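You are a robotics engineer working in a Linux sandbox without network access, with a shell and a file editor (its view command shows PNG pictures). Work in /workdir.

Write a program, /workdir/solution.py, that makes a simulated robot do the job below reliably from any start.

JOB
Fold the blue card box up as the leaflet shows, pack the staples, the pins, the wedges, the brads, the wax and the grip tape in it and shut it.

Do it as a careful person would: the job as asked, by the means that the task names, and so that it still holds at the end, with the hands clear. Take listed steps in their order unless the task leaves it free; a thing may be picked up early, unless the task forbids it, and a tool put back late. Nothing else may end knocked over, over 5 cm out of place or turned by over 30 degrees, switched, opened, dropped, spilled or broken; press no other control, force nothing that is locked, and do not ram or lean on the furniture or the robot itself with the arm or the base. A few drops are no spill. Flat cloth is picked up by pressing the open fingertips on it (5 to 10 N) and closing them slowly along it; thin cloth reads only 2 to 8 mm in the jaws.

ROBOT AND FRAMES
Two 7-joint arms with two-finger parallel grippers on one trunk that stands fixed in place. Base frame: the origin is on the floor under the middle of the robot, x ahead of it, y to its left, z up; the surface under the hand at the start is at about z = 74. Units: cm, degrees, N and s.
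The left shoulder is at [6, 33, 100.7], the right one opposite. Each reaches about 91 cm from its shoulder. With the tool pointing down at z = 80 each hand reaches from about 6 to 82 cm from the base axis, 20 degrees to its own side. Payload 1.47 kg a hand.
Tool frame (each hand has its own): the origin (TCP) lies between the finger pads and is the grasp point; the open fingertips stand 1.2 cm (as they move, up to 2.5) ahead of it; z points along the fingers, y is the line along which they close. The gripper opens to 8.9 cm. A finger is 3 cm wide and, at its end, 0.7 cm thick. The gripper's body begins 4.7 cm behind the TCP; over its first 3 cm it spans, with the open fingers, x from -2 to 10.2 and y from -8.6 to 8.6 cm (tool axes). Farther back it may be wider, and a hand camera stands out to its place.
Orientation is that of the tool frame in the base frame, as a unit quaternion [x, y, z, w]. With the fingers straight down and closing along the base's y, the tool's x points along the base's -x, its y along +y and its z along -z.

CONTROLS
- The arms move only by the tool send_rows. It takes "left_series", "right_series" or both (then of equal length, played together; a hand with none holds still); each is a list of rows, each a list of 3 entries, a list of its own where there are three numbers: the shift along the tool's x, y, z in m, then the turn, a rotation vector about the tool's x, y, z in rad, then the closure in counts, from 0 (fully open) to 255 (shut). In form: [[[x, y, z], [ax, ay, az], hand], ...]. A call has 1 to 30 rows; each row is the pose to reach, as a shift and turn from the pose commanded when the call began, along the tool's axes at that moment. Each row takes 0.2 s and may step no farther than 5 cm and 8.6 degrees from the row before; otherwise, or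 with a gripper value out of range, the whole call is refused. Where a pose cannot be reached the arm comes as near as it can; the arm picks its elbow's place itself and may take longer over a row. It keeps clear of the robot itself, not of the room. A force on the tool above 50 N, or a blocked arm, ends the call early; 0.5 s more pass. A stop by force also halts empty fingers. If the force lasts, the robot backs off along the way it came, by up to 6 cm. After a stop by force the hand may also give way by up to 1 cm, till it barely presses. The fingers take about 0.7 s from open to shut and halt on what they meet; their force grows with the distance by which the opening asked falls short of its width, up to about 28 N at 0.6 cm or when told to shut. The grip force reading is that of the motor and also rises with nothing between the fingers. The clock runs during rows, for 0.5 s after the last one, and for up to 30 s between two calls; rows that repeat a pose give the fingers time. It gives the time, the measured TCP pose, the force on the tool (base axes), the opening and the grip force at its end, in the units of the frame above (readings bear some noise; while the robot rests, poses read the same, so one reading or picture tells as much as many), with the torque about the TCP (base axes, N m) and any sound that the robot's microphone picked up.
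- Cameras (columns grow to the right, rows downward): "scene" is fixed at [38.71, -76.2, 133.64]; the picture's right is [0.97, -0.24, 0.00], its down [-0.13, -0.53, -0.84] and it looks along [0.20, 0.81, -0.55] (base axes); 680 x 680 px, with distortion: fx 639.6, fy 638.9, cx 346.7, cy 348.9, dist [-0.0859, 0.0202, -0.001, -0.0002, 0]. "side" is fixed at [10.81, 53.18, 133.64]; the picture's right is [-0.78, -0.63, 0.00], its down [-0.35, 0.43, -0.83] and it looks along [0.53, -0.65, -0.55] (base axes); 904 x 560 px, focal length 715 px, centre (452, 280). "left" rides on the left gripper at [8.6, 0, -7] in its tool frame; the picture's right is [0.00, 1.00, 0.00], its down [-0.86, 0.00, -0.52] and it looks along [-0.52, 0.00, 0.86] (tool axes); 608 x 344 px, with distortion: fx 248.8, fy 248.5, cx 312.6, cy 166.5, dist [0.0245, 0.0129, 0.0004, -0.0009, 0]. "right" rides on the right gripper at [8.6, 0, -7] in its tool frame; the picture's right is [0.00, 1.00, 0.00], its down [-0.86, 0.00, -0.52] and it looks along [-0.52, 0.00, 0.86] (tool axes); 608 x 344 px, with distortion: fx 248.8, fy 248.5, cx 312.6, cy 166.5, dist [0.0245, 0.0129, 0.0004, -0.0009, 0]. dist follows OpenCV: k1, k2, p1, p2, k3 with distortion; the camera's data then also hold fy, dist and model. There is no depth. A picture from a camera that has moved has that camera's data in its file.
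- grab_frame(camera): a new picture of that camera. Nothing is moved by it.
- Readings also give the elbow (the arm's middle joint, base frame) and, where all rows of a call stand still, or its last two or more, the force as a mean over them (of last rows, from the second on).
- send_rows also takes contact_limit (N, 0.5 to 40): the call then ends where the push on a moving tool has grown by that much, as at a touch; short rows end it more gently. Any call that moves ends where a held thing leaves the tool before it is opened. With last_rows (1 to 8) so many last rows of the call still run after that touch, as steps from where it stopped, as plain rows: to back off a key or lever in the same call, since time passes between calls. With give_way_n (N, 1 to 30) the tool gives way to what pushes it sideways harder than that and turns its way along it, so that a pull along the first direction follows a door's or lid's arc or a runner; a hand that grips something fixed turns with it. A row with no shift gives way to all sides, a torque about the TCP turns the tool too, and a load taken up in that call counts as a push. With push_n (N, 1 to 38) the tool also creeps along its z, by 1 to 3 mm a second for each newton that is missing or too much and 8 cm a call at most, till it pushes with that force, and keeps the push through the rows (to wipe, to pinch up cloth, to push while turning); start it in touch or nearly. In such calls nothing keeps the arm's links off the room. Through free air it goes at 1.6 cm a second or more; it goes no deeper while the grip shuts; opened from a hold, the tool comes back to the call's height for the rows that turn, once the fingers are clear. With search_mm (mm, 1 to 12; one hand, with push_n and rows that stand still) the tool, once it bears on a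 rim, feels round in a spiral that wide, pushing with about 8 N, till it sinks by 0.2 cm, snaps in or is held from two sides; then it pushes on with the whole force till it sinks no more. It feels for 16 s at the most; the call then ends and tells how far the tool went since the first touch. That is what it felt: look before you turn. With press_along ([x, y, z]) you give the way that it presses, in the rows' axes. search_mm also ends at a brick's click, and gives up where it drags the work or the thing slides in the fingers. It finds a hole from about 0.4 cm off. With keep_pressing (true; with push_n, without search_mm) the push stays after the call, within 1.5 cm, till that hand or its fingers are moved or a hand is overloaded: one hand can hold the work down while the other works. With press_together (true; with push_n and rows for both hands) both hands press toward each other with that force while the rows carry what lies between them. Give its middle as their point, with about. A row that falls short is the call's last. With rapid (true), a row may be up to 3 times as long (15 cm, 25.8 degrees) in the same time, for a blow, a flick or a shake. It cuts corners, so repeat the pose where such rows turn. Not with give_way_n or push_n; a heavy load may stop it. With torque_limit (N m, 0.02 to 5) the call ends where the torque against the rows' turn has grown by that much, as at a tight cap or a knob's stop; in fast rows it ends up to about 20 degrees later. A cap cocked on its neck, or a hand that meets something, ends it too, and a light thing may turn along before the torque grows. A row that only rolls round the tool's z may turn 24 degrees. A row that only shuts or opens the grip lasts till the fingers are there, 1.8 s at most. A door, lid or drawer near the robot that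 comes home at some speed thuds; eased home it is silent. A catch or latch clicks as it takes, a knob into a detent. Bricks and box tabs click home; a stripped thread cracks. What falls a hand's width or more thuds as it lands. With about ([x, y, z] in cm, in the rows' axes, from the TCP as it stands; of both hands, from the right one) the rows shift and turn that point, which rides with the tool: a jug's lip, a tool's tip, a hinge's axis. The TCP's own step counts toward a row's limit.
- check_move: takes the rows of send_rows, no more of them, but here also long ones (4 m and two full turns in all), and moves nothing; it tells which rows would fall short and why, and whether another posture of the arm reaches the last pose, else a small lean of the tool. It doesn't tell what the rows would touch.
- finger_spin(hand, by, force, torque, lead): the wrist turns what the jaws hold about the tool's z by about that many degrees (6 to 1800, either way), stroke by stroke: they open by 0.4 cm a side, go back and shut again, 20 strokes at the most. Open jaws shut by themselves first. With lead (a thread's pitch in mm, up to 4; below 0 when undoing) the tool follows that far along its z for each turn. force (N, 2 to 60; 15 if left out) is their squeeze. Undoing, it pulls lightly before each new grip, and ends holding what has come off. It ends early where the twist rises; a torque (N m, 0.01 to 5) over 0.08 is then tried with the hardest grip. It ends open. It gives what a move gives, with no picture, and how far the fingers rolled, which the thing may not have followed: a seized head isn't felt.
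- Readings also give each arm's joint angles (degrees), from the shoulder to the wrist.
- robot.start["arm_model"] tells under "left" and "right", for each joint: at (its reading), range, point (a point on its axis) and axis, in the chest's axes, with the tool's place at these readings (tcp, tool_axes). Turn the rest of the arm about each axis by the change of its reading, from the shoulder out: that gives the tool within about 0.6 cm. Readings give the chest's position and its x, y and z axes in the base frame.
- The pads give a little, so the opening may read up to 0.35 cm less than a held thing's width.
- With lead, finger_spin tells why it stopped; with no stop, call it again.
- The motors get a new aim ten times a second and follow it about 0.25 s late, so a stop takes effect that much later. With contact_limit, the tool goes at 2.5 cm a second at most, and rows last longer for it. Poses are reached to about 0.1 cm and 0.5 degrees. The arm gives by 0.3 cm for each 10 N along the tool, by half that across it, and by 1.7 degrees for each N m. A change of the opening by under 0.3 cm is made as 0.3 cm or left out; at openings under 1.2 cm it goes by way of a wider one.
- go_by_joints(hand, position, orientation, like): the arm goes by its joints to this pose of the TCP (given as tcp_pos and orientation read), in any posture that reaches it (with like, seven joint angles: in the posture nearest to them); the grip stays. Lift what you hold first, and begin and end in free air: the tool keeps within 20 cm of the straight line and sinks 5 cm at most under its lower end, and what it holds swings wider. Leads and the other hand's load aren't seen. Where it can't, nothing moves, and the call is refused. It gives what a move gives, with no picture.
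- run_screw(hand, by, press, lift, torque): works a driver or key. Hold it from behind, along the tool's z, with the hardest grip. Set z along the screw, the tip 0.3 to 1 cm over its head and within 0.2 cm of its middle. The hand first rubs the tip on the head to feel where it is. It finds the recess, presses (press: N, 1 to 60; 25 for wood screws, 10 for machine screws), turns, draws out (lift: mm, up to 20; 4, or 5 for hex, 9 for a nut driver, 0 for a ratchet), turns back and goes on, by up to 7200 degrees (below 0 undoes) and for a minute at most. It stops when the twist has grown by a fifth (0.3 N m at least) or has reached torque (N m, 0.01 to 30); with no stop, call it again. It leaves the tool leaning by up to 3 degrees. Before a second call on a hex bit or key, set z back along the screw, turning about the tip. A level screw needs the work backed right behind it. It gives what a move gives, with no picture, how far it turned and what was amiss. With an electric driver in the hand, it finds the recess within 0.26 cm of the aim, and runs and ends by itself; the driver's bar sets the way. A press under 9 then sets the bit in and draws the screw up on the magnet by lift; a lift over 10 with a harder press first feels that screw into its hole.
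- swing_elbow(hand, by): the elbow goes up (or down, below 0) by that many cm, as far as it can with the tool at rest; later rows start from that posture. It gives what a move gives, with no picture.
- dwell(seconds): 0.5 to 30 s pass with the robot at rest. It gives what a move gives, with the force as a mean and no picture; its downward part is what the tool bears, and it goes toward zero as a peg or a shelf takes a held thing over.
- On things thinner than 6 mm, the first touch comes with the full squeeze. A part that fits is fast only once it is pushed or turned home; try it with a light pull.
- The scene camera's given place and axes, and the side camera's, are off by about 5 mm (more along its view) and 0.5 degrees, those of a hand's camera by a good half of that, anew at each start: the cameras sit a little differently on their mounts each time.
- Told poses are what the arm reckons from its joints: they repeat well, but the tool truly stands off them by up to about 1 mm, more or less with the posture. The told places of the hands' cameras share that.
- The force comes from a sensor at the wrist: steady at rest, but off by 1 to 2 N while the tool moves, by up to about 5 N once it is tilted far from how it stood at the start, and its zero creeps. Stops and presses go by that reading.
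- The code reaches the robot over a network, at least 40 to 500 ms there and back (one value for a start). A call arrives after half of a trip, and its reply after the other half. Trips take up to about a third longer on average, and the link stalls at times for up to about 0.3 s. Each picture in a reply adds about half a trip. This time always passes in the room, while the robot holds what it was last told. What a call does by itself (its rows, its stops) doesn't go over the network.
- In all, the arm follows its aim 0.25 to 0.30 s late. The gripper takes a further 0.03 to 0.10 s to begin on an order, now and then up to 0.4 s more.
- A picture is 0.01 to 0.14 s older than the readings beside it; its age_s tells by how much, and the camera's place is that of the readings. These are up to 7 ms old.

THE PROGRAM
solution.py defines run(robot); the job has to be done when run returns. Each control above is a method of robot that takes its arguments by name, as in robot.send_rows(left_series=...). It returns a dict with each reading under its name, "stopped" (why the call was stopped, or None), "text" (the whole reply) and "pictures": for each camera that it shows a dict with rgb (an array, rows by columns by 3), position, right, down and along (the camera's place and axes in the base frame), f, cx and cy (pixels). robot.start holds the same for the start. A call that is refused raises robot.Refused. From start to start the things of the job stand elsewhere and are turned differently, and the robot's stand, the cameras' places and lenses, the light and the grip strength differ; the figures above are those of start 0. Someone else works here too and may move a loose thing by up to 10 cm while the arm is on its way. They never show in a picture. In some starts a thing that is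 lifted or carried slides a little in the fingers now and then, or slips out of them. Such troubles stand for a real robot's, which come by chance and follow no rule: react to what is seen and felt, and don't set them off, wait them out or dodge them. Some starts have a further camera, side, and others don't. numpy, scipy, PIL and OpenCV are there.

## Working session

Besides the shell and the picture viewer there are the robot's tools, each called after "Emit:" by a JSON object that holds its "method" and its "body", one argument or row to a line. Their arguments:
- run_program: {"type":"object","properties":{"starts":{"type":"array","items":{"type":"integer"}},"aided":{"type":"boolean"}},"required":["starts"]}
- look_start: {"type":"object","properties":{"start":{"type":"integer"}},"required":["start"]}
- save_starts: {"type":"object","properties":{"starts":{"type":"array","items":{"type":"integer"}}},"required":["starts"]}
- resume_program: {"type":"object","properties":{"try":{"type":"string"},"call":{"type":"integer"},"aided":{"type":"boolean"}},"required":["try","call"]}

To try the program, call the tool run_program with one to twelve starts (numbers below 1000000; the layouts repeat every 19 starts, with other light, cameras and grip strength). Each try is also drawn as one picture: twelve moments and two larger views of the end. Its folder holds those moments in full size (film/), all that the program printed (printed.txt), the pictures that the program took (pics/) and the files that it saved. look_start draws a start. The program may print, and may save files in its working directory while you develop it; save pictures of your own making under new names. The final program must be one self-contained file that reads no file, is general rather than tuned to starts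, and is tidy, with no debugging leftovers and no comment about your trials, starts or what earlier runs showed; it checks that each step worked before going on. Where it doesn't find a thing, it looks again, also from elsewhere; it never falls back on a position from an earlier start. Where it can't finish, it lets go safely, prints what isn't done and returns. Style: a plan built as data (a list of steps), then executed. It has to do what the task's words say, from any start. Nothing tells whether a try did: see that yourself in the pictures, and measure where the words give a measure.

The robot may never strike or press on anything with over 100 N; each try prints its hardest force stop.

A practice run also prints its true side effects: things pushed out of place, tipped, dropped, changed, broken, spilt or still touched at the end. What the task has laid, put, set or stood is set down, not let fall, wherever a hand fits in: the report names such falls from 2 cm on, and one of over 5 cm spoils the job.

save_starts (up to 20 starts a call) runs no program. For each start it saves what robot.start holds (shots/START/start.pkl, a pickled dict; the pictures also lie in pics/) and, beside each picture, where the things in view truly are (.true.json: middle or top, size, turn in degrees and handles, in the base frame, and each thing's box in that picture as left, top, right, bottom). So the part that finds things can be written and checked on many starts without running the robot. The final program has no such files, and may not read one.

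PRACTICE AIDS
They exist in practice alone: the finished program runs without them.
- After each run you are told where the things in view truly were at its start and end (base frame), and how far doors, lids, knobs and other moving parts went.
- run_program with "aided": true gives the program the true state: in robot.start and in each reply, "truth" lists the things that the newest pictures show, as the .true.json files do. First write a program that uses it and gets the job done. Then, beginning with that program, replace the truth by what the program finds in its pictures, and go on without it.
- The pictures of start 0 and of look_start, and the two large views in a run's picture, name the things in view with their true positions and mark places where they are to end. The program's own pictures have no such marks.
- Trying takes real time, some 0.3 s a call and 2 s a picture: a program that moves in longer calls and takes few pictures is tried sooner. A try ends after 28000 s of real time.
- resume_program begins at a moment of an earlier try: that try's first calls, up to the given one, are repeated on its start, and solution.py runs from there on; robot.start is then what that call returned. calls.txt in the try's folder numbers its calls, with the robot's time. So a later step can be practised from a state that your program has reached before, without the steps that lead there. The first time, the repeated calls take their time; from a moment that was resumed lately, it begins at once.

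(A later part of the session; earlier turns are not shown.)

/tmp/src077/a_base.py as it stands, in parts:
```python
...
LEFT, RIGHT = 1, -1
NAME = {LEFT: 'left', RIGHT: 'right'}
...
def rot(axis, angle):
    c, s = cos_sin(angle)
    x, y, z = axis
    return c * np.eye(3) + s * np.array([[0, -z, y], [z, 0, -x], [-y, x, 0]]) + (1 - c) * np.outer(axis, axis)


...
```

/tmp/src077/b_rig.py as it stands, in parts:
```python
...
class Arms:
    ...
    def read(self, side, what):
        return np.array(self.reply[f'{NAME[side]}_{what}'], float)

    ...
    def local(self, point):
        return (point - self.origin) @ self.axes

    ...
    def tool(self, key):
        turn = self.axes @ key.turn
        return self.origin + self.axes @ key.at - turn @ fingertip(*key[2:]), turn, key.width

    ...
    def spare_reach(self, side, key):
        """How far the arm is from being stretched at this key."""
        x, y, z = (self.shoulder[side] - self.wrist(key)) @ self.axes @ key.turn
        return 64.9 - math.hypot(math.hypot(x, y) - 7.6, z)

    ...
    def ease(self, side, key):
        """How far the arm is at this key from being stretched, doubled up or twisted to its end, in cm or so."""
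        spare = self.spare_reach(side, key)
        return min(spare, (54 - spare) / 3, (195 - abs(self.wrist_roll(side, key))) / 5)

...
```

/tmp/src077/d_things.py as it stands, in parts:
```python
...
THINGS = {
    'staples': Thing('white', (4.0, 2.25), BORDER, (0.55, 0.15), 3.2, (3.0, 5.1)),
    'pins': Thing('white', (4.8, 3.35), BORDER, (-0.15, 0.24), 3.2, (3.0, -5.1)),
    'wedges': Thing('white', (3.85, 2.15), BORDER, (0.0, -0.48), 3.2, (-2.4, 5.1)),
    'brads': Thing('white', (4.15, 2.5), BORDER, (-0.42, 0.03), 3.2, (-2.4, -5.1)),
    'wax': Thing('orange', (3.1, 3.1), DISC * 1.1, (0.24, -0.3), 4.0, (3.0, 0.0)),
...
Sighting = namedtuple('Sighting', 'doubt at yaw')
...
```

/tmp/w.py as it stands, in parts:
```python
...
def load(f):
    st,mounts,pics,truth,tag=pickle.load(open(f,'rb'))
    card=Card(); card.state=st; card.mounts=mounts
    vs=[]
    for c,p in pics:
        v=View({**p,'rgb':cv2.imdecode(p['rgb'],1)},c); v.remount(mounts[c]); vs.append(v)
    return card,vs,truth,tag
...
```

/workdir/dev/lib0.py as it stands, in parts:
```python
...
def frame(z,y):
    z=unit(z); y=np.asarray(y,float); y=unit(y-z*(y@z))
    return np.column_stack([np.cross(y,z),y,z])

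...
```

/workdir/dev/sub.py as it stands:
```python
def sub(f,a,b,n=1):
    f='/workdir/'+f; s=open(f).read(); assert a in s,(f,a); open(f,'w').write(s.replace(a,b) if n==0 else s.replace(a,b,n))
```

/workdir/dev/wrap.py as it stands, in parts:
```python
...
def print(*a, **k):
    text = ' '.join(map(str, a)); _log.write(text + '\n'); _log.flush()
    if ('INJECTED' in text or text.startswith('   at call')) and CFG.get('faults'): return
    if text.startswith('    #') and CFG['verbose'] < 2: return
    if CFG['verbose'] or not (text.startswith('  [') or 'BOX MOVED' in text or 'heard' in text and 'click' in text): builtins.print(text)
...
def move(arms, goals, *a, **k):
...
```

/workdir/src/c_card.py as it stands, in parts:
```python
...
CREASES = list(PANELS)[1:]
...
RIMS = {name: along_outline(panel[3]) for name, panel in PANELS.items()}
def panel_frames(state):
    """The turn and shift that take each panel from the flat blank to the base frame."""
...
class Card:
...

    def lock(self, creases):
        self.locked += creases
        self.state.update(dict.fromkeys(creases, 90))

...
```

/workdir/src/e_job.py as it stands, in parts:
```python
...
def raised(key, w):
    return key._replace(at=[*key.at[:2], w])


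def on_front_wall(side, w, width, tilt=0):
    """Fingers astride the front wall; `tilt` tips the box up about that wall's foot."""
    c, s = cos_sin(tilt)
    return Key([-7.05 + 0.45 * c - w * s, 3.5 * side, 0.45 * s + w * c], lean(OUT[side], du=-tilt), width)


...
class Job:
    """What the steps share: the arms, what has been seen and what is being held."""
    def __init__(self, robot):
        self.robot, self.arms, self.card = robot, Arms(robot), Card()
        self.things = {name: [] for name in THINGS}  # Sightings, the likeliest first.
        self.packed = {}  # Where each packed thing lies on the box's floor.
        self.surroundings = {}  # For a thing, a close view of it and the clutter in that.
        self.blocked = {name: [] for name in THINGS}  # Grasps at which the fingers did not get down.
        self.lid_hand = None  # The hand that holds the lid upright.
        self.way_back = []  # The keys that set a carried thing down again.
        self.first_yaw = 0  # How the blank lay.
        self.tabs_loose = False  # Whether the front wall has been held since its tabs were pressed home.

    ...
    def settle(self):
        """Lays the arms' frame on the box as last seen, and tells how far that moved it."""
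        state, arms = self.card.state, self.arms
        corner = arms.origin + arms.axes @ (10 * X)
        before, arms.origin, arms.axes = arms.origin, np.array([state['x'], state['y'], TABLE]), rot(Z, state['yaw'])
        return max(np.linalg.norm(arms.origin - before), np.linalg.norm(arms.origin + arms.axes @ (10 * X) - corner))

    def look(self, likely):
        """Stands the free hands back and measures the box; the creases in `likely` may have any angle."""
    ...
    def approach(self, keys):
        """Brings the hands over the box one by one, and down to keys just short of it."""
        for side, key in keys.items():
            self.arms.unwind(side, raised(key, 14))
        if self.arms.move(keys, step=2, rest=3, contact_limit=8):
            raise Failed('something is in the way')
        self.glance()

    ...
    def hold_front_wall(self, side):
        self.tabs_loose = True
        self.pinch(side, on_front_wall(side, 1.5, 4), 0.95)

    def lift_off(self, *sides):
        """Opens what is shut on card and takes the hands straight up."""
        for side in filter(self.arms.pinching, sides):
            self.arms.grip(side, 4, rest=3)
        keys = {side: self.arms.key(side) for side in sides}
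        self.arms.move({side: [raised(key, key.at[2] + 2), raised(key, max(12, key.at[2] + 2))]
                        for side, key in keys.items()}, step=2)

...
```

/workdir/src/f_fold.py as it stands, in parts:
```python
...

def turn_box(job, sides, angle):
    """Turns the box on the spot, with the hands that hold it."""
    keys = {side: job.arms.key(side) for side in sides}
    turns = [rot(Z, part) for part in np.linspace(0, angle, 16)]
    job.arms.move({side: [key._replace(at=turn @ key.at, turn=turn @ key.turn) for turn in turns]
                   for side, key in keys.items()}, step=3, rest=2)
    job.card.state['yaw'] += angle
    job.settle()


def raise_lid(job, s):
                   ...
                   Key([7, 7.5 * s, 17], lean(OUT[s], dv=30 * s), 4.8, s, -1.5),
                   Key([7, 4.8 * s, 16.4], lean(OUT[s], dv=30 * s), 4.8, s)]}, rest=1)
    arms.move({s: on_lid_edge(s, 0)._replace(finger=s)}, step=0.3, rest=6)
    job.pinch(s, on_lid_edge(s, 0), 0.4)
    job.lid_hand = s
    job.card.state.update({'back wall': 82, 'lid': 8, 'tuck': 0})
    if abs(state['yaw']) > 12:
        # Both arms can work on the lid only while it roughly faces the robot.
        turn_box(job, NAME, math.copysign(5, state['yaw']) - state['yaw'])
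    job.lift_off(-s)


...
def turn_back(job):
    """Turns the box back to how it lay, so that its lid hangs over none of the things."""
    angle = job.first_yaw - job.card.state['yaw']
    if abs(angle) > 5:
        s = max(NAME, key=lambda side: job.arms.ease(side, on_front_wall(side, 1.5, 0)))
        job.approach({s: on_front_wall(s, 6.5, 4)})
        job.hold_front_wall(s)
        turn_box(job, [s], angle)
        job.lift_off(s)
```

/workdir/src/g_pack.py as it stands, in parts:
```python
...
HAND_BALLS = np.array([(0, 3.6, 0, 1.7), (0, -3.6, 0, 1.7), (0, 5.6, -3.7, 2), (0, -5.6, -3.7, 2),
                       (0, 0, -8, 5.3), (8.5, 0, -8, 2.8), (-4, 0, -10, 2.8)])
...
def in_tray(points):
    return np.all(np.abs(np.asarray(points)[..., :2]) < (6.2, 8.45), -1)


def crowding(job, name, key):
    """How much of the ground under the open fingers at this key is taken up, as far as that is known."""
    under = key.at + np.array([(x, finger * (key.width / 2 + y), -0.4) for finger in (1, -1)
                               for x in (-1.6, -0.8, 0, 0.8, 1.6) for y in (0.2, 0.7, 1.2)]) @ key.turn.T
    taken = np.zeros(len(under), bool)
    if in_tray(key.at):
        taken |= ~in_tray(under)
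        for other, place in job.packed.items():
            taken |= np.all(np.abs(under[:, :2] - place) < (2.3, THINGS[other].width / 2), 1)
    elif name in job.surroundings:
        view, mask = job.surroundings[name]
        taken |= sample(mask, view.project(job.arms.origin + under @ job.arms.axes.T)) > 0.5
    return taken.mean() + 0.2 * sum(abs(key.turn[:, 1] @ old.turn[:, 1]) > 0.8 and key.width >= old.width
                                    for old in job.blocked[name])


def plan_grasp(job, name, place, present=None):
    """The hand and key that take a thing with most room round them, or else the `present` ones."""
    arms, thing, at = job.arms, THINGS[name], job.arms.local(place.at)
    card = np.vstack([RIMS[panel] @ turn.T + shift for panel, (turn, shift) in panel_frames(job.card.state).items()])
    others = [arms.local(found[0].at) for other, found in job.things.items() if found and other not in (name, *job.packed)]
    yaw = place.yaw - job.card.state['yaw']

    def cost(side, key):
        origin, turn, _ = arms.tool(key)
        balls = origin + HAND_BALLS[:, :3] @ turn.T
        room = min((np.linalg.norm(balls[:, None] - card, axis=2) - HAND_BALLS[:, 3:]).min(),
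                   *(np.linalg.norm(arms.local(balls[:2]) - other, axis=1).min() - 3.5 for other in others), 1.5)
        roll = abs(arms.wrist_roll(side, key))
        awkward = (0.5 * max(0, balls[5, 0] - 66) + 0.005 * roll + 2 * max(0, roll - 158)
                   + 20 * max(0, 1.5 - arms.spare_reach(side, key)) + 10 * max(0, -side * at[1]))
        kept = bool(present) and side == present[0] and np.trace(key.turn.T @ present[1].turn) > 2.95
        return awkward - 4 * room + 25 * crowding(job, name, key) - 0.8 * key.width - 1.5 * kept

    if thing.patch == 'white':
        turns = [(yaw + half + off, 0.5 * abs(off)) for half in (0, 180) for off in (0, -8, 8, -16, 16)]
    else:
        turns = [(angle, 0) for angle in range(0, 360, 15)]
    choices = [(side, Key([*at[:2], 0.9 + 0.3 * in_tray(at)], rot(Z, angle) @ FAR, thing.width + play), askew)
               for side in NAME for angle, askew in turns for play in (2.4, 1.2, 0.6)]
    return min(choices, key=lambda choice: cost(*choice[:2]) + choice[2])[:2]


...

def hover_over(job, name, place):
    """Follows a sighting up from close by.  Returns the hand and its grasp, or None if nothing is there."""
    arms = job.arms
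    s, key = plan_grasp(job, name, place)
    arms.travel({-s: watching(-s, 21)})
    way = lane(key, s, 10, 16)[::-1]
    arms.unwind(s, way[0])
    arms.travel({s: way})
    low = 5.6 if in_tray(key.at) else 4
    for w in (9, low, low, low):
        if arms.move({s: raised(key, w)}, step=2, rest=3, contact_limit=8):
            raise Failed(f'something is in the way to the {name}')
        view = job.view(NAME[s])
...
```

Emit:
{"method": "run_program", "body": {
  "starts": [74,85],
  "aided": true
}}

```text
start 74: the program ran to its end; ended at 296 s after 124 calls; force stops 0; side effects: none; picture: runs/079_start74/film.png
truly, at the start (base frame, cm): blue card box middle [43.6, 0.2, 74.1], turned -88.0 degrees; staples middle [39.2, 21.8, 74.9], turned -104.0 degrees; blue card box inside top [43.8, 0.2, 74.3], turned -88.0 degrees; pins middle [71.4, -16.6, 74.9], turned -67.0 degrees; wedges middle [31.6, 24.2, 74.9], turned -45.0 degrees; brads middle [56.2, -18.8, 74.9], turned 31.0 degrees; wax middle [47.7, -22.3, 74.9], turned -1.0 degrees; grip tape middle [46.8, 25.9, 74.9], turned -151.0 degrees; blue card box right side middle [44.0, -10.9, 74.1], turned to 0.0 degrees (shut 90.0, open 0.0); blue card box right front ear middle [34.5, -11.2, 74.1], turned to -0.0 degrees (shut 90.0, open 0.0); blue card box right back ear middle [53.2, -10.6, 74.1], turned to 0.0 degrees (shut 90.0, open 0.0); blue card box front wall middle [34.3, -0.1, 74.1], turned to -0.0 degrees (shut 90.0, open 0.0); leather grip middle [42.5, -33.0, 74.9], turned -90.0 degrees; blue card box back wall middle [52.9, 0.5, 74.1], turned to -0.0 degrees (shut 90.0, open 0.0); blue card box wall top middle [31.6, -0.2, 74.1], turned to -0.0 degrees (shut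 90.0, open 0.0); stop collar middle [50.5, -33.0, 74.6], turned -90.0 degrees
truly, at the end (base frame, cm): blue card box middle [44.1, 0.2, 74.2], turned -88.0 degrees; staples middle [39.2, 21.8, 74.9], turned -104.0 degrees; blue card box inside top [44.2, 0.2, 74.3], turned -88.0 degrees; pins middle [71.4, -16.6, 74.9], turned -67.0 degrees; wedges middle [31.6, 24.2, 74.9], turned -45.0 degrees; brads middle [56.2, -18.8, 74.9], turned 31.0 degrees; wax middle [47.7, -22.3, 74.9], turned -1.0 degrees; grip tape middle [46.8, 25.9, 74.9], turned -151.0 degrees; blue card box right side middle [44.3, -8.8, 76.5], turned to 82.8 degrees (shut 90.0, open 0.0); blue card box left side middle [43.8, 9.1, 76.5], turned to 82.9 degrees (shut 90.0, open 0.0); blue card box right back ear middle [53.6, -8.6, 76.5], turned to -0.8 degrees (shut 90.0, open 0.0); blue card box left back ear middle [53.1, 9.4, 76.5], turned to -0.6 degrees (shut 90.0, open 0.0); blue card box right front ear middle [34.8, -9.1, 76.5], turned to -0.8 degrees (shut 90.0, open 0.0); blue card box left front ear middle [34.3, 8.9, 76.5], turned to -0.5 degrees (shut 90.0, open 0.0); blue card box back wall middle [53.4, 0.4, 74.2], turned to -0.0 degrees (shut 90.0, open 0.0); blue card box right lid wing middle [62.7, -9.3, 74.2], turned to -0.0 degrees (shut 90.0, open 0.0)
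truly, parts that move: blue card box right side turns from 90 (shut) to 0 (open) degrees: 0 at the start, 0 to 138.9 on the way, 82.8 at the end; blue card box right front ear turns from 90 (shut) to 0 (open) degrees: -0 at the start, -9.2 to -0 on the way, -0.8 at the end; blue card box right back ear turns from 90 (shut) to 0 (open) degrees: 0 at the start, -9.2 to 0.1 on the way, -0.8 at the end; blue card box front wall turns from 90 (shut) to 0 (open) degrees: -0 at the start, -0 to -0 on the way, 0 at the end; blue card box back wall turns from 90 (shut) to 0 (open) degrees: -0 at the start, -0 to 0.1 on the way, -0 at the end; blue card box wall top turns from 90 (shut) to 0 (open) degrees: -0 at the start, -0 to -0 on the way, -0 at the end; blue card box left side turns from 90 (shut) to 0 (open) degrees: 0 at the start, 0 to 139.3 on the way, 82.9 at the end; blue card box left front ear turns from 90 (shut) to 0 (open) degrees: -0 at the start, -9.9 to -0 on the way, -0.5 at the end
  [18 t=23 v1] find the blank: q=0.99 err(-0.0,-0.0,-0) at(44,0,2)
   glance v2 q=0.96 d= [ 0.03 -0.1   0.06]
  [51 t=102 v3] left side up: q=0.98 err(-0.0,-0.1,-0) at(44,0,2) ls=81/82
   ONCE MORE fold the left side up
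   glance v4 q=0.91 d= [ 0.02  0.01 -0.04]
  [71 t=158 v5] left side up: q=0.97 err(-0.0,-0.1,-0) at(44,0,2) ls=82/83
   glance v6 q=0.94 d= [0.02 0.05 0.01]
  [104 t=238 v7] right side up: q=0.95 err(-0.1,0.0,-0) at(44,0,2) ls=83/83 rs=81/82
   ONCE MORE fold the right side up
   glance v8 q=0.90 d= [ 0.02  0.01 -0.11]
  [124 t=295 v9] right side up: q=0.97 err(-0.1,0.0,-1) at(44,0,1) ls=83/83 rs=82/83
end: bw=-0 wt=-0
calls 124 sim 295 real 238

start 85: the program ran to its end; ended at 279 s after 123 calls; force stops 0; side effects: none; picture: runs/079_start85/film.png
truly, at the start (base frame, cm): blue card box middle [41.1, 3.9, 74.1], turned -79.0 degrees; staples middle [41.7, 21.9, 74.9], turned -103.0 degrees; blue card box inside top [41.2, 4.0, 74.3], turned -79.0 degrees; pins middle [71.6, -20.4, 74.9], turned 24.0 degrees; wedges middle [57.3, 27.5, 74.9], turned 39.0 degrees; brads middle [45.1, -17.1, 74.9], turned -38.0 degrees; wax middle [33.9, -16.2, 74.9], turned 166.0 degrees; grip tape middle [32.0, 23.1, 74.9], turned -18.0 degrees; blue card box right back ear middle [52.3, -5.1, 74.1], turned to 0.0 degrees (shut 90.0, open 0.0); blue card box right side middle [43.2, -6.9, 74.1], turned to 0.0 degrees (shut 90.0, open 0.0); stop collar middle [50.5, -33.0, 74.6], turned -90.0 degrees; cap nut middle [59.0, -32.5, 75.0], turned -90.0 degrees; leather grip middle [42.5, -33.0, 74.9], turned -90.0 degrees; blue card box right lid wing middle [61.1, -2.3, 74.1], turned to 0.0 degrees (shut 90.0, open 0.0); blue card box right front ear middle [33.9, -8.7, 74.1], turned to -0.0 degrees (shut 90.0, open 0.0); rubber buffer middle [58.5, -39.5, 74.5], turned -90.0 degrees
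truly, at the end (base frame, cm): blue card box middle [41.5, 4.0, 74.1], turned -79.0 degrees; staples middle [41.7, 21.9, 74.9], turned -103.0 degrees; blue card box inside top [41.7, 4.0, 74.3], turned -79.0 degrees; pins middle [71.6, -20.4, 74.9], turned 24.0 degrees; wedges middle [57.3, 27.5, 74.9], turned 39.0 degrees; brads middle [45.1, -17.1, 74.9], turned -38.0 degrees; wax middle [33.9, -16.2, 74.9], turned 166.0 degrees; grip tape middle [32.0, 23.1, 74.9], turned -18.0 degrees; blue card box right side middle [43.2, -4.8, 76.5], turned to 82.6 degrees (shut 90.0, open 0.0); blue card box left side middle [39.8, 12.8, 76.5], turned to 82.5 degrees (shut 90.0, open 0.0); blue card box right back ear middle [52.3, -3.1, 76.5], turned to -1.0 degrees (shut 90.0, open 0.0); blue card box left back ear middle [48.9, 14.6, 76.5], turned to -0.9 degrees (shut 90.0, open 0.0); blue card box right front ear middle [33.9, -6.7, 76.5], turned to -0.9 degrees (shut 90.0, open 0.0); blue card box left front ear middle [30.5, 11.0, 76.5], turned to -0.8 degrees (shut 90.0, open 0.0); blue card box back wall middle [50.7, 5.8, 74.2], turned to 0.0 degrees (shut 90.0, open 0.0); blue card box right lid wing middle [61.5, -2.3, 74.2], turned to 0.0 degrees (shut 90.0, open 0.0)
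truly, parts that move: blue card box right back ear turns from 90 (shut) to 0 (open) degrees: 0 at the start, -8.8 to 0.1 on the way, -1 at the end; blue card box right side turns from 90 (shut) to 0 (open) degrees: 0 at the start, 0 to 138.8 on the way, 82.6 at the end; blue card box right lid wing turns from 90 (shut) to 0 (open) degrees: 0 at the start, 0 to 0 on the way, 0 at the end; blue card box right front ear turns from 90 (shut) to 0 (open) degrees: -0 at the start, -8.8 to -0 on the way, -0.9 at the end; blue card box left back ear turns from 90 (shut) to 0 (open) degrees: 0 at the start, -8.6 to 0 on the way, -0.9 at the end; blue card box left side turns from 90 (shut) to 0 (open) degrees: 0 at the start, 0 to 138.7 on the way, 82.5 at the end; blue card box left front ear turns from 90 (shut) to 0 (open) degrees: -0 at the start, -8.6 to -0 on the way, -0.8 at the end; blue card box left lid wing turns from 90 (shut) to 0 (open) degrees: 0 at the start, 0 to 0 on the way, -0 at the end
  [18 t=22 v1] find the blank: q=0.99 err(-0.0,-0.1,0) at(41,4,11)
   glance v2 q=0.91 d= [ 0.02 -0.04  0.1 ]
  [49 t=94 v3] left side up: q=0.93 err(-0.0,-0.2,0) at(41,4,11) ls=80/82
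   ONCE MORE fold the left side up
   glance v4 q=0.81 d= [ 0.01  0.02 -0.03]
  [68 t=146 v5] left side up: q=0.95 err(-0.0,-0.1,0) at(41,4,11) ls=81/83
   glance v6 q=0.93 d= [0.01 0.01 0.01]
  [103 t=225 v7] right side up: q=0.95 err(-0.0,-0.1,-0) at(41,4,11) ls=80/82 rs=81/83
   ONCE MORE fold the right side up
   glance v8 q=0.91 d= [ 0.   -0.01  0.02]
  [123 t=279 v9] right side up: q=0.95 err(0.0,-0.2,-0) at(42,4,11) ls=80/82 rs=82/83
end: bw=0 wt=-0
calls 123 sim 279 real 223
```

```bash
cd /workdir; grep -H "moved in calls\|BOX MOVED" runs/0[5-7]*/log.txt | grep -v "BOX MOVED" | sed 's/runs\///; s/\/log.txt:  / /' | head -60; echo; grep -H "BOX MOVED" runs/07[7]*/log.txt | sed 's/runs\///; s/\/log.txt:  / /' | head -40
```

```text
059_start5  staples moved in calls 321..322 by [-5.  -0.8  0. ]
059_start5  brads moved in calls 421..422 by [-8.   1.8  0. ]
059_start7  pins moved in calls 114..115 by [6.4 0.8 0. ]
059_start7  staples moved in calls 336..337 by [-0.2 -4.2 -0.1]
060_start7  pins moved in calls 114..115 by [6.4 0.8 0. ]
062_start25  wedges moved in calls 412..413 by [ 5.9 -6.5  0. ]
062_start28  wax moved in calls 113..114 by [4. 4. 0.]
068_start38  brads moved in calls 396..397 by [7.2 0.5 0. ]
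069_start36  staples moved in calls 352..353 by [-3.7 -7.2  0. ]
069_start56  brads moved in calls 53..54 by [-5.3 -4.1  0. ]
070_start72  wedges moved in calls 533..534 by [-5.4  0.2  0. ]
072_start60  pins moved in calls 399..400 by [ 2.2 -6.4  0. ]
072_start67  staples moved in calls 92..93 by [8.5 0.2 0. ]
074_start60  pins moved in calls 399..400 by [ 2.2 -6.4  0. ]
077_start74  pins moved in calls 476..477 by [ 1.2 -1.3  0. ]
077_start74  brads moved in calls 476..477 by [ 0.4 -0.8  0. ]
077_start85  staples moved in calls 20..21 by [6.2 3.9 0. ]
077_start87  brads moved in calls 114..115 by [-6.4 -1.1  0. ]
077_start89  brads moved in calls 442..443 by [-3.  7.  0.]

077_start74  BOX MOVED [279] t=577.9 [-0.4  0.   2.1  0. ]
077_start74  BOX MOVED [281] t=585.1 [ 0.3  0.  -1.9  0. ]
077_start74  BOX MOVED [476] t=1001.9 [-2.  -0.1  3.9  0. ]
077_start74  BOX MOVED [477] t=1004.6 [ 7.  -8.3  4.4  1. ]
077_start74  BOX MOVED [485] t=1012.2 [-0.1 -3.   6.  -1. ]
077_start74  BOX MOVED [493] t=1020.0 [ -5.7  -0.7 -14.3   1. ]
077_start75  BOX MOVED [264] t=559.1 [-0.4 -0.1  2.2  0. ]
077_start75  BOX MOVED [266] t=566.5 [ 0.4  0.2 -1.9  0. ]
077_start83  BOX MOVED [268] t=595.7 [-0.4  0.1  2.1  0. ]
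077_start83  BOX MOVED [270] t=603.2 [ 0.4 -0.1 -1.9 -1. ]
077_start84  BOX MOVED [274] t=631.0 [-0.3  0.2  2.1  0. ]
077_start84  BOX MOVED [276] t=638.8 [ 0.3 -0.2 -1.9 -1. ]
077_start84  BOX MOVED [282] t=658.7 [ 0.1  0.1 -0.1 11. ]
077_start84  BOX MOVED [340] t=800.6 [-0.1  0.   0.  -9. ]
077_start85  BOX MOVED [288] t=563.4 [-0.4 -0.1  2.1  1. ]
077_start85  BOX MOVED [290] t=570.3 [ 0.4 -0.1 -1.9 -1. ]
077_start86  BOX MOVED [269] t=611.9 [-0.4 -0.2  2.1  0. ]
077_start86  BOX MOVED [271] t=619.5 [ 0.4  0.2 -1.9  0. ]
077_start86  BOX MOVED [277] t=639.3 [  0.   0.   0. -15.]
077_start86  BOX MOVED [350] t=814.3 [ 0.1  0.   0.  17. ]
077_start87  BOX MOVED [267] t=538.1 [-0.3 -0.3  2.1  0. ]
077_start87  BOX MOVED [269] t=545.2 [ 0.3  0.2 -1.9  0. ]
077_start87  BOX MOVED [275] t=563.6 [  0.   -0.1   0.  -26. ]
077_start87  BOX MOVED [344] t=708.4 [ 0.1  0.   0.  28. ]
077_start88  BOX MOVED [271] t=565.3 [-0.4  0.1  2.   0. ]
077_start88  BOX MOVED [273] t=572.5 [ 0.3 -0.1 -1.9  0. ]
077_start89  BOX MOVED [274] t=562.9 [-0.3  0.   2.1  0. ]
077_start89  BOX MOVED [276] t=570.1 [ 0.4 -0.1 -1.8  0. ]
077_start90  BOX MOVED [281] t=574.0 [-0.4 -0.1  2.1  0. ]
077_start90  BOX MOVED [283] t=581.2 [ 0.4  0.2 -1.8  0. ]
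077_start90  BOX MOVED [289] t=599.7 [  0.1   0.    0.  -22. ]
077_start90  BOX MOVED [362] t=757.5 [-0.1  0.   0.  20. ]
077_start91  BOX MOVED [271] t=617.1 [-0.4 -0.2  2.1  0. ]
077_start91  BOX MOVED [273] t=624.7 [ 0.4  0.1 -1.9  0. ]
077_start91  BOX MOVED [279] t=644.3 [ -0.1  -0.1  -0.1 -19. ]
077_start91  BOX MOVED [352] t=808.3 [ 0.  0.  0. 18.]
077_start92  BOX MOVED [270] t=535.7 [-0.3  0.2  2.2  0. ]
077_start92  BOX MOVED [272] t=542.8 [ 0.4 -0.2 -1.9  0. ]
077_start92  BOX MOVED [278] t=561.0 [0.1 0.  0.  9. ]
077_start92  BOX MOVED [348] t=703.1 [ 0.  0.  0. -9.]
```

```bash
cd /workdir; ls shots | sort -n | tr '\n' ' '; python3 - <<'EOF'
import json,glob
f=sorted(glob.glob('/workdir/shots/0/**/*.true.json',recursive=True)); print(f)
d=json.load(open(f[0])); print(type(d)); 
for t in (d if isinstance(d,list) else d.get('things',d)): print({k:v for k,v in t.items() if k in('name','centre','size','yaw')})
EOF
```

```text
0 1 2 3 4 5 6 7 8 9 10 11 12 13 14 15 16 17 18 ['/workdir/shots/0/pics/000_left.true.json', '/workdir/shots/0/pics/000_right.true.json', '/workdir/shots/0/pics/000_scene.true.json', '/workdir/shots/0/pics/000_side.true.json']
<class 'dict'>
{'name': 'blue card box', 'centre': [51.8, -9.8, 74.1], 'size': [17.3, 13.8, 0.3], 'yaw': -82.0}
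{'name': 'staples', 'centre': [46.5, 16.9, 74.9], 'size': [4.6, 3.2, 1.8], 'yaw': 155.0}
{'name': 'blue card box inside', 'size': [14.6, 10.1], 'yaw': -82.0}
{'name': 'pins', 'centre': [55.9, -28.4, 74.9], 'size': [4.6, 3.2, 1.8], 'yaw': 24.0}
{'name': 'wedges', 'centre': [54.8, 11.3, 74.9], 'size': [4.6, 3.2, 1.8], 'yaw': -66.0}
{'name': 'brads', 'centre': [67.8, -27.7, 74.9], 'size': [4.6, 3.2, 1.8], 'yaw': -109.0}
{'name': 'wax', 'centre': [36.3, 7.8, 74.9], 'size': [4.0, 4.0, 1.8], 'yaw': -33.0}
{'name': 'grip tape', 'centre': [68.8, 13.6, 74.9], 'size': [4.0, 4.0, 1.8], 'yaw': -176.0}
{'name': 'blue card box left side', 'centre': [50.2, 1.2, 74.1]}
{'name': 'blue card box left back ear', 'centre': [59.4, 2.5, 74.1]}
{'name': 'blue card box left front ear', 'centre': [40.8, -0.2, 74.1]}
{'name': 'blue card box right front ear', 'centre': [44.0, -22.1, 74.1]}
{'name': 'blue card box left lid wing', 'centre': [68.6, 2.8, 74.1]}
{'name': 'blue card box inner wall', 'centre': [37.2, -11.9, 74.1]}
{'name': 'blue card box wall top', 'centre': [39.9, -11.5, 74.1]}
{'name': 'blue card box front wall', 'centre': [42.6, -11.2, 74.1]}
```

```bash
cd /workdir; cat > dev/moved.py <<'EOF'
import json,glob,pickle,sys,types
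import numpy as np
src=''.join(open(f).read() for f in sorted(glob.glob('/workdir/src/[a-z]_*.py')))
exec(src)
rng=np.random.default_rng(0)
class R: pass
res=[]
for n in range(19):
    T={}
    for f in glob.glob(f'/workdir/shots/{n}/pics/*.true.json'):
        d=json.load(open(f))
        for t in d['things']: T[t['name']]=t
    r=R(); r.start=pickle.load(open(f'/workdir/shots/{n}/start.pkl','rb'))
    job=Job(r); b=T['blue card box']
    job.card.state.update(x=b['centre'][0],y=b['centre'][1],yaw=b['yaw']+90)
    for c in CREASES: job.card.state[c]=90
    job.card.state.update({'back wall':46,'lid':0,'tuck':54}); job.settle()
    loc={k:job.arms.local(np.array(T[k]['centre'])) for k in THINGS if k in T}
    if len(sys.argv)>1: print(n, {k:v[:2].round().tolist() for k,v in loc.items()})
    for k in loc: job.things[k]=[Sighting(0,np.array(T[k]['centre']),T[k]['yaw'])]
    card=np.vstack([RIMS[p]@t.T+s for p,(t,s) in panel_frames(job.card.state).items()])
    for k in loc:
        for _ in range(4):
            a=rng.uniform(0,2*np.pi); d=rng.uniform(4,9)
            p=loc[k]+d*np.array([np.cos(a),np.sin(a),0])
            if abs(p[0])<7+3 and abs(p[1])<8.8+3: continue
            if any(np.linalg.norm(p-o)<5.5 for kk,o in loc.items() if kk!=k): continue
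            place=Sighting(0,job.arms.origin+job.arms.axes@p,T[k]['yaw'])
            s,key=plan_grasp(job,k,place)
            rooms=[]
            for w in (0.9,4,9):
                o,t,_=job.arms.tool(raised(key,w)); balls=o+HAND_BALLS[:,:3]@t.T
                rooms.append((np.linalg.norm(balls[:,None]-card,axis=2)-HAND_BALLS[:,3:]).min())
            res.append((n,k,*p[:2],min(rooms),job.arms.spare_reach(s,key)))
r=np.array([x[2:] for x in res]); print(len(r),[(t,(r[:,2]<t).mean().round(3)) for t in (0,-0.5,-1,-2,-3)],'reach',[(t,(r[:,3]<t).mean().round(3)) for t in (1,-2,-5)])
for x in sorted(res,key=lambda x:x[4])[:25]: print(x[:2],np.round(x[2:],1))
EOF
time python3 dev/moved.py
```

```text
387 [(0, np.float64(0.062)), (-0.5, np.float64(0.054)), (-1, np.float64(0.036)), (-2, np.float64(0.008)), (-3, np.float64(0.003))] reach [(1, np.float64(0.016)), (-2, np.float64(0.005)), (-5, np.float64(0.0))]
(1, 'wedges') [19.8  7.9 -4.2  7.1]
(11, 'wedges') [19.4 10.1 -2.8 23.5]
(15, 'staples') [13.8 13.6 -2.3 24.8]
(8, 'pins') [ 20.3 -11.2  -1.7  16.6]
(18, 'wax') [ 15.8 -11.7  -1.7  16.6]
(12, 'wedges') [20.4 11.4 -1.6  1.4]
(3, 'brads') [24.  -6.5 -1.5 16. ]
(11, 'staples') [11.4 12.  -1.4 30.2]
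(12, 'wedges') [22.  10.4 -1.4 -0.5]
(14, 'staples') [ 6.8 14.  -1.3 24.7]
(15, 'wedges') [19.1 13.2 -1.3 21. ]
(9, 'wedges') [18.4 12.1 -1.3 19.8]
(8, 'staples') [13.1 13.  -1.2 18.1]
(5, 'wax') [ 19.7 -12.1  -1.1   7.8]
(8, 'staples') [12.3 12.8 -0.9 18.9]
(14, 'wedges') [ 7.1 13.3 -0.9 24. ]
(14, 'staples') [11.3 13.3 -0.9 21.1]
(8, 'staples') [11.6 12.9 -0.8 19.7]
(7, 'wedges') [15.7 15.  -0.6 13.5]
(17, 'brads') [ 10.2 -13.4  -0.6  20.1]
(2, 'wax') [ 22.5 -11.3  -0.5   3.5]
(18, 'brads') [ -6.2 -12.2  -0.3  36.1]
(2, 'pins') [-11.7 -10.5  -0.2  33.5]
(5, 'pins') [  0.8 -13.   -0.2  26.8]
(16, 'brads') [  2.4 -14.4   0.2  29.8]
real	0m20.594s
user	0m20.471s
sys	0m0.119s
```

```bash
cd /workdir; cp -r src /tmp/src079; cat > /tmp/e3.py <<'EOF'
exec(open('/workdir/dev/sub.py').read())
sub('src/f_fold.py', '''def turn_box(job, sides, angle):
    """Turns the box on the spot, with the hands that hold it."""
    keys = {side: job.arms.key(side) for side in sides}
    turns = [rot(Z, part) for part in np.linspace(0, angle, 16)]
    job.arms.move({side: [key._replace(at=turn @ key.at, turn=turn @ key.turn) for turn in turns]
                   for side, key in keys.items()}, step=3, rest=2)
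    job.card.state['yaw'] += angle
    job.settle()
''', '''def move_box(job, sides, angle, aside=0):
    """Turns the box on the spot and slides it to the left, with the hands that hold it."""
    arms, state = job.arms, job.card.state
    keys = {side: arms.key(side) for side in sides}
    stages = [(rot(Z, angle * t), aside * t * Y) for t in np.linspace(0, 1, 16)]
    arms.move({side: [key._replace(at=turn @ key.at + shift, turn=turn @ key.turn) for turn, shift in stages]
               for side, key in keys.items()}, step=3, rest=2)
    x, y, _ = arms.origin + arms.axes @ (aside * Y)
    state.update(x=x, y=y, yaw=state['yaw'] + angle)
    job.settle()


def move_by_front_wall(job, angle, aside=0):
    s = max(NAME, key=lambda side: job.arms.ease(side, on_front_wall(side, 1.5, 0)))
    job.approach({s: on_front_wall(s, 6.5, 4)})
    job.hold_front_wall(s)
    move_box(job, [s], angle, aside)
    job.lift_off(s)
''')
sub('src/f_fold.py', "turn_box(job, NAME,", "move_box(job, NAME,")
sub('src/f_fold.py', '''        s = max(NAME, key=lambda side: job.arms.ease(side, on_front_wall(side, 1.5, 0)))
        job.approach({s: on_front_wall(s, 6.5, 4)})
        job.hold_front_wall(s)
        turn_box(job, [s], angle)
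        job.lift_off(s)
''', '''        move_by_front_wall(job, angle)
''')
sub('src/e_job.py', """        self.tabs_loose = False""", """        self.aside = 0  # The side to which the box has been slid out of a thing's way.
        self.tabs_loose = False""")
sub('src/c_card.py', '''    def lock(self, creases):
''', '''    def rims(self):
        """Points along the edges of all the panels, in the base frame."""
        return np.vstack([RIMS[name] @ turn.T + shift for name, (turn, shift) in panel_frames(self.state).items()])

    def lock(self, creases):
''')
sub('src/g_pack.py', '''def crowding(job, name, key):
''', '''def hand_balls(arms, key):
    """The middles of the balls that fill the hand at this key, in the base frame."""
    origin, turn, _ = arms.tool(key)
    return origin + HAND_BALLS[:, :3] @ turn.T


def clearance(balls, points):
    return (np.linalg.norm(balls[:, None] - points, axis=2) - HAND_BALLS[:, 3:]).min()


def crowding(job, name, key):
''')
sub('src/g_pack.py', '''    card = np.vstack([RIMS[panel] @ turn.T + shift for panel, (turn, shift) in panel_frames(job.card.state).items()])
''', '')
sub('src/g_pack.py', '''    yaw = place.yaw - job.card.state['yaw']

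    def cost(side, key):
        origin, turn, _ = arms.tool(key)
        balls = origin + HAND_BALLS[:, :3] @ turn.T
        room = min((np.linalg.norm(balls[:, None] - card, axis=2) - HAND_BALLS[:, 3:]).min(),
                   *(np.linalg.norm(arms.local(balls[:2]) - other, axis=1).min() - 3.5 for other in others), 1.5)
''', '''    card, yaw = job.card.rims(), place.yaw - job.card.state['yaw']

    def cost(side, key):
        balls = hand_balls(arms, key)
        room = min(clearance(balls, card), 1.5,
                   *(np.linalg.norm(arms.local(balls[:2]) - other, axis=1).min() - 3.5 for other in others))
''')
sub('src/g_pack.py', '''def hover_over(job, name, place):
    """Follows a sighting up from close by.  Returns the hand and its grasp, or None if nothing is there."""
    arms = job.arms
    s, key = plan_grasp(job, name, place)
''', '''def make_room(job, key):
    """Slides the box away if it leaves the hand no room at a grasp, within the ground that the blank covered."""
    away, card = RIGHT if key.at[1] > 0 else LEFT, job.card.rims()
    room = min(clearance(hand_balls(job.arms, raised(key, w)), card) for w in (1, 4, 9))
    if room < -0.2 and not in_tray(key.at) and job.aside != away:
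        job.look({})
        move_by_front_wall(job, 0, 4.5 * away)
        job.aside += away
        job.look({})


def hover_over(job, name, place):
    """Follows a sighting up from close by.  Returns the hand and its grasp, or None if nothing is there."""
    arms = job.arms
    make_room(job, plan_grasp(job, name, place)[1])
    s, key = plan_grasp(job, name, place)
''')
EOF
python3 /tmp/e3.py; python3 - <<'EOF'
s=open('/workdir/dev/moved.py').read()
s=s.replace("""            s,key=plan_grasp(job,k,place)
            rooms=[]
            for w in (0.9,4,9):
                o,t,_=job.arms.tool(raised(key,w)); balls=o+HAND_BALLS[:,:3]@t.T
                rooms.append((np.linalg.norm(balls[:,None]-card,axis=2)-HAND_BALLS[:,3:]).min())
            res.append((n,k,*p[:2],min(rooms),job.arms.spare_reach(s,key)))
""","""            def room():
                s,key=plan_grasp(job,k,place)
                return min(clearance(hand_balls(job.arms,raised(key,w)),job.card.rims()) for w in (1,4,9)), job.arms.spare_reach(s,key)
            r0=room(); r1=r0
            if _==0: still.append((round(r0[0],1),n,k)); continue
            if r0[0]<-0.2:
                old=dict(job.card.state); x,y,_z=job.arms.origin+job.arms.axes@(-4.5*np.sign(p[1])*Y); job.card.state.update(x=x,y=y); job.settle(); r1=room(); job.card.state=old; job.settle()
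            res.append((n,k,*p[:2],r1[0],r1[1],r0[0]))
""").replace("for _ in range(4):","for _ in range(9):").replace("d=rng.uniform(4,9)","d=rng.uniform(4,9)*(_>0)").replace("res=[]","res=[]; still=[]")+"print(sorted(still)[:8])\n"
open('/workdir/dev/moved.py','w').write(s)
EOF
python3 dev/moved.py
```

```text
778 [(0, np.float64(0.01)), (-0.5, np.float64(0.001)), (-1, np.float64(0.001)), (-2, np.float64(0.0)), (-3, np.float64(0.0))] reach [(1, np.float64(0.023)), (-2, np.float64(0.01)), (-5, np.float64(0.0))]
(8, 'pins') [20.1 -7.8 -1.8 14.6 -3.9]
(15, 'staples') [15.8 11.5 -0.4 21.9 -1.9]
(15, 'staples') [ 7.4 13.1 -0.2 28.1 -0.9]
(9, 'staples') [10.9 13.2 -0.2 27.  -0.2]
(14, 'staples') [11.  10.9 -0.1 19.6 -2.4]
(0, 'pins') [  6.5 -13.3  -0.1  17.3  -0.1]
(12, 'staples') [ 2.6 11.8 -0.1 17.1 -0.1]
(5, 'pins') [ -3.6 -13.2  -0.   31.1  -0. ]
(8, 'staples') [ 4.9 14.4  0.  26.4  0. ]
(2, 'wedges') [-4.8 12.7  0.  27.4  0. ]
(16, 'brads') [ -0.4 -13.    0.1  31.4   0.1]
(9, 'wedges') [19.4 13.3  0.1 19.5  0.1]
(18, 'brads') [ -3.7 -14.    0.1  35.    0.1]
(7, 'brads') [  5.7 -14.8   0.1  32.1   0.1]
(6, 'staples') [12.8 15.2  0.1 26.7  0.1]
(18, 'wax') [ 18.7 -11.    0.1  13.7  -2.3]
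(17, 'brads') [ 11.7 -15.    0.1  19.3   0.1]
(18, 'brads') [ -2.3 -14.3   0.2  34.    0.2]
(14, 'wedges') [ 7.1 18.2  0.2 27.5  0.2]
(2, 'wedges') [-5.1 13.2  0.2 27.7  0.2]
(3, 'brads') [ 24.1 -10.    0.2  17.9   0.2]
(16, 'brads') [  4.1 -14.2   0.2  28.2   0.2]
(15, 'wedges') [23.1 11.7  0.2 17.2  0.2]
(18, 'wax') [13.3 -9.7  0.3 18.1 -3.4]
(18, 'pins') [-10.4 -10.6   0.3  38.3   0.3]
[(np.float64(-0.4), 15, 'staples'), (np.float64(0.9), 5, 'pins'), (np.float64(1.5), 10, 'wax'), (np.float64(1.7), 8, 'grip tape'), (np.float64(1.7), 12, 'staples'), (np.float64(2.0), 2, 'wax'), (np.float64(2.0), 14, 'wedges'), (np.float64(2.0), 18, 'wax')]
```

```bash
cd /workdir; dev/b "verbose=0"
```

```text
(no output)
```

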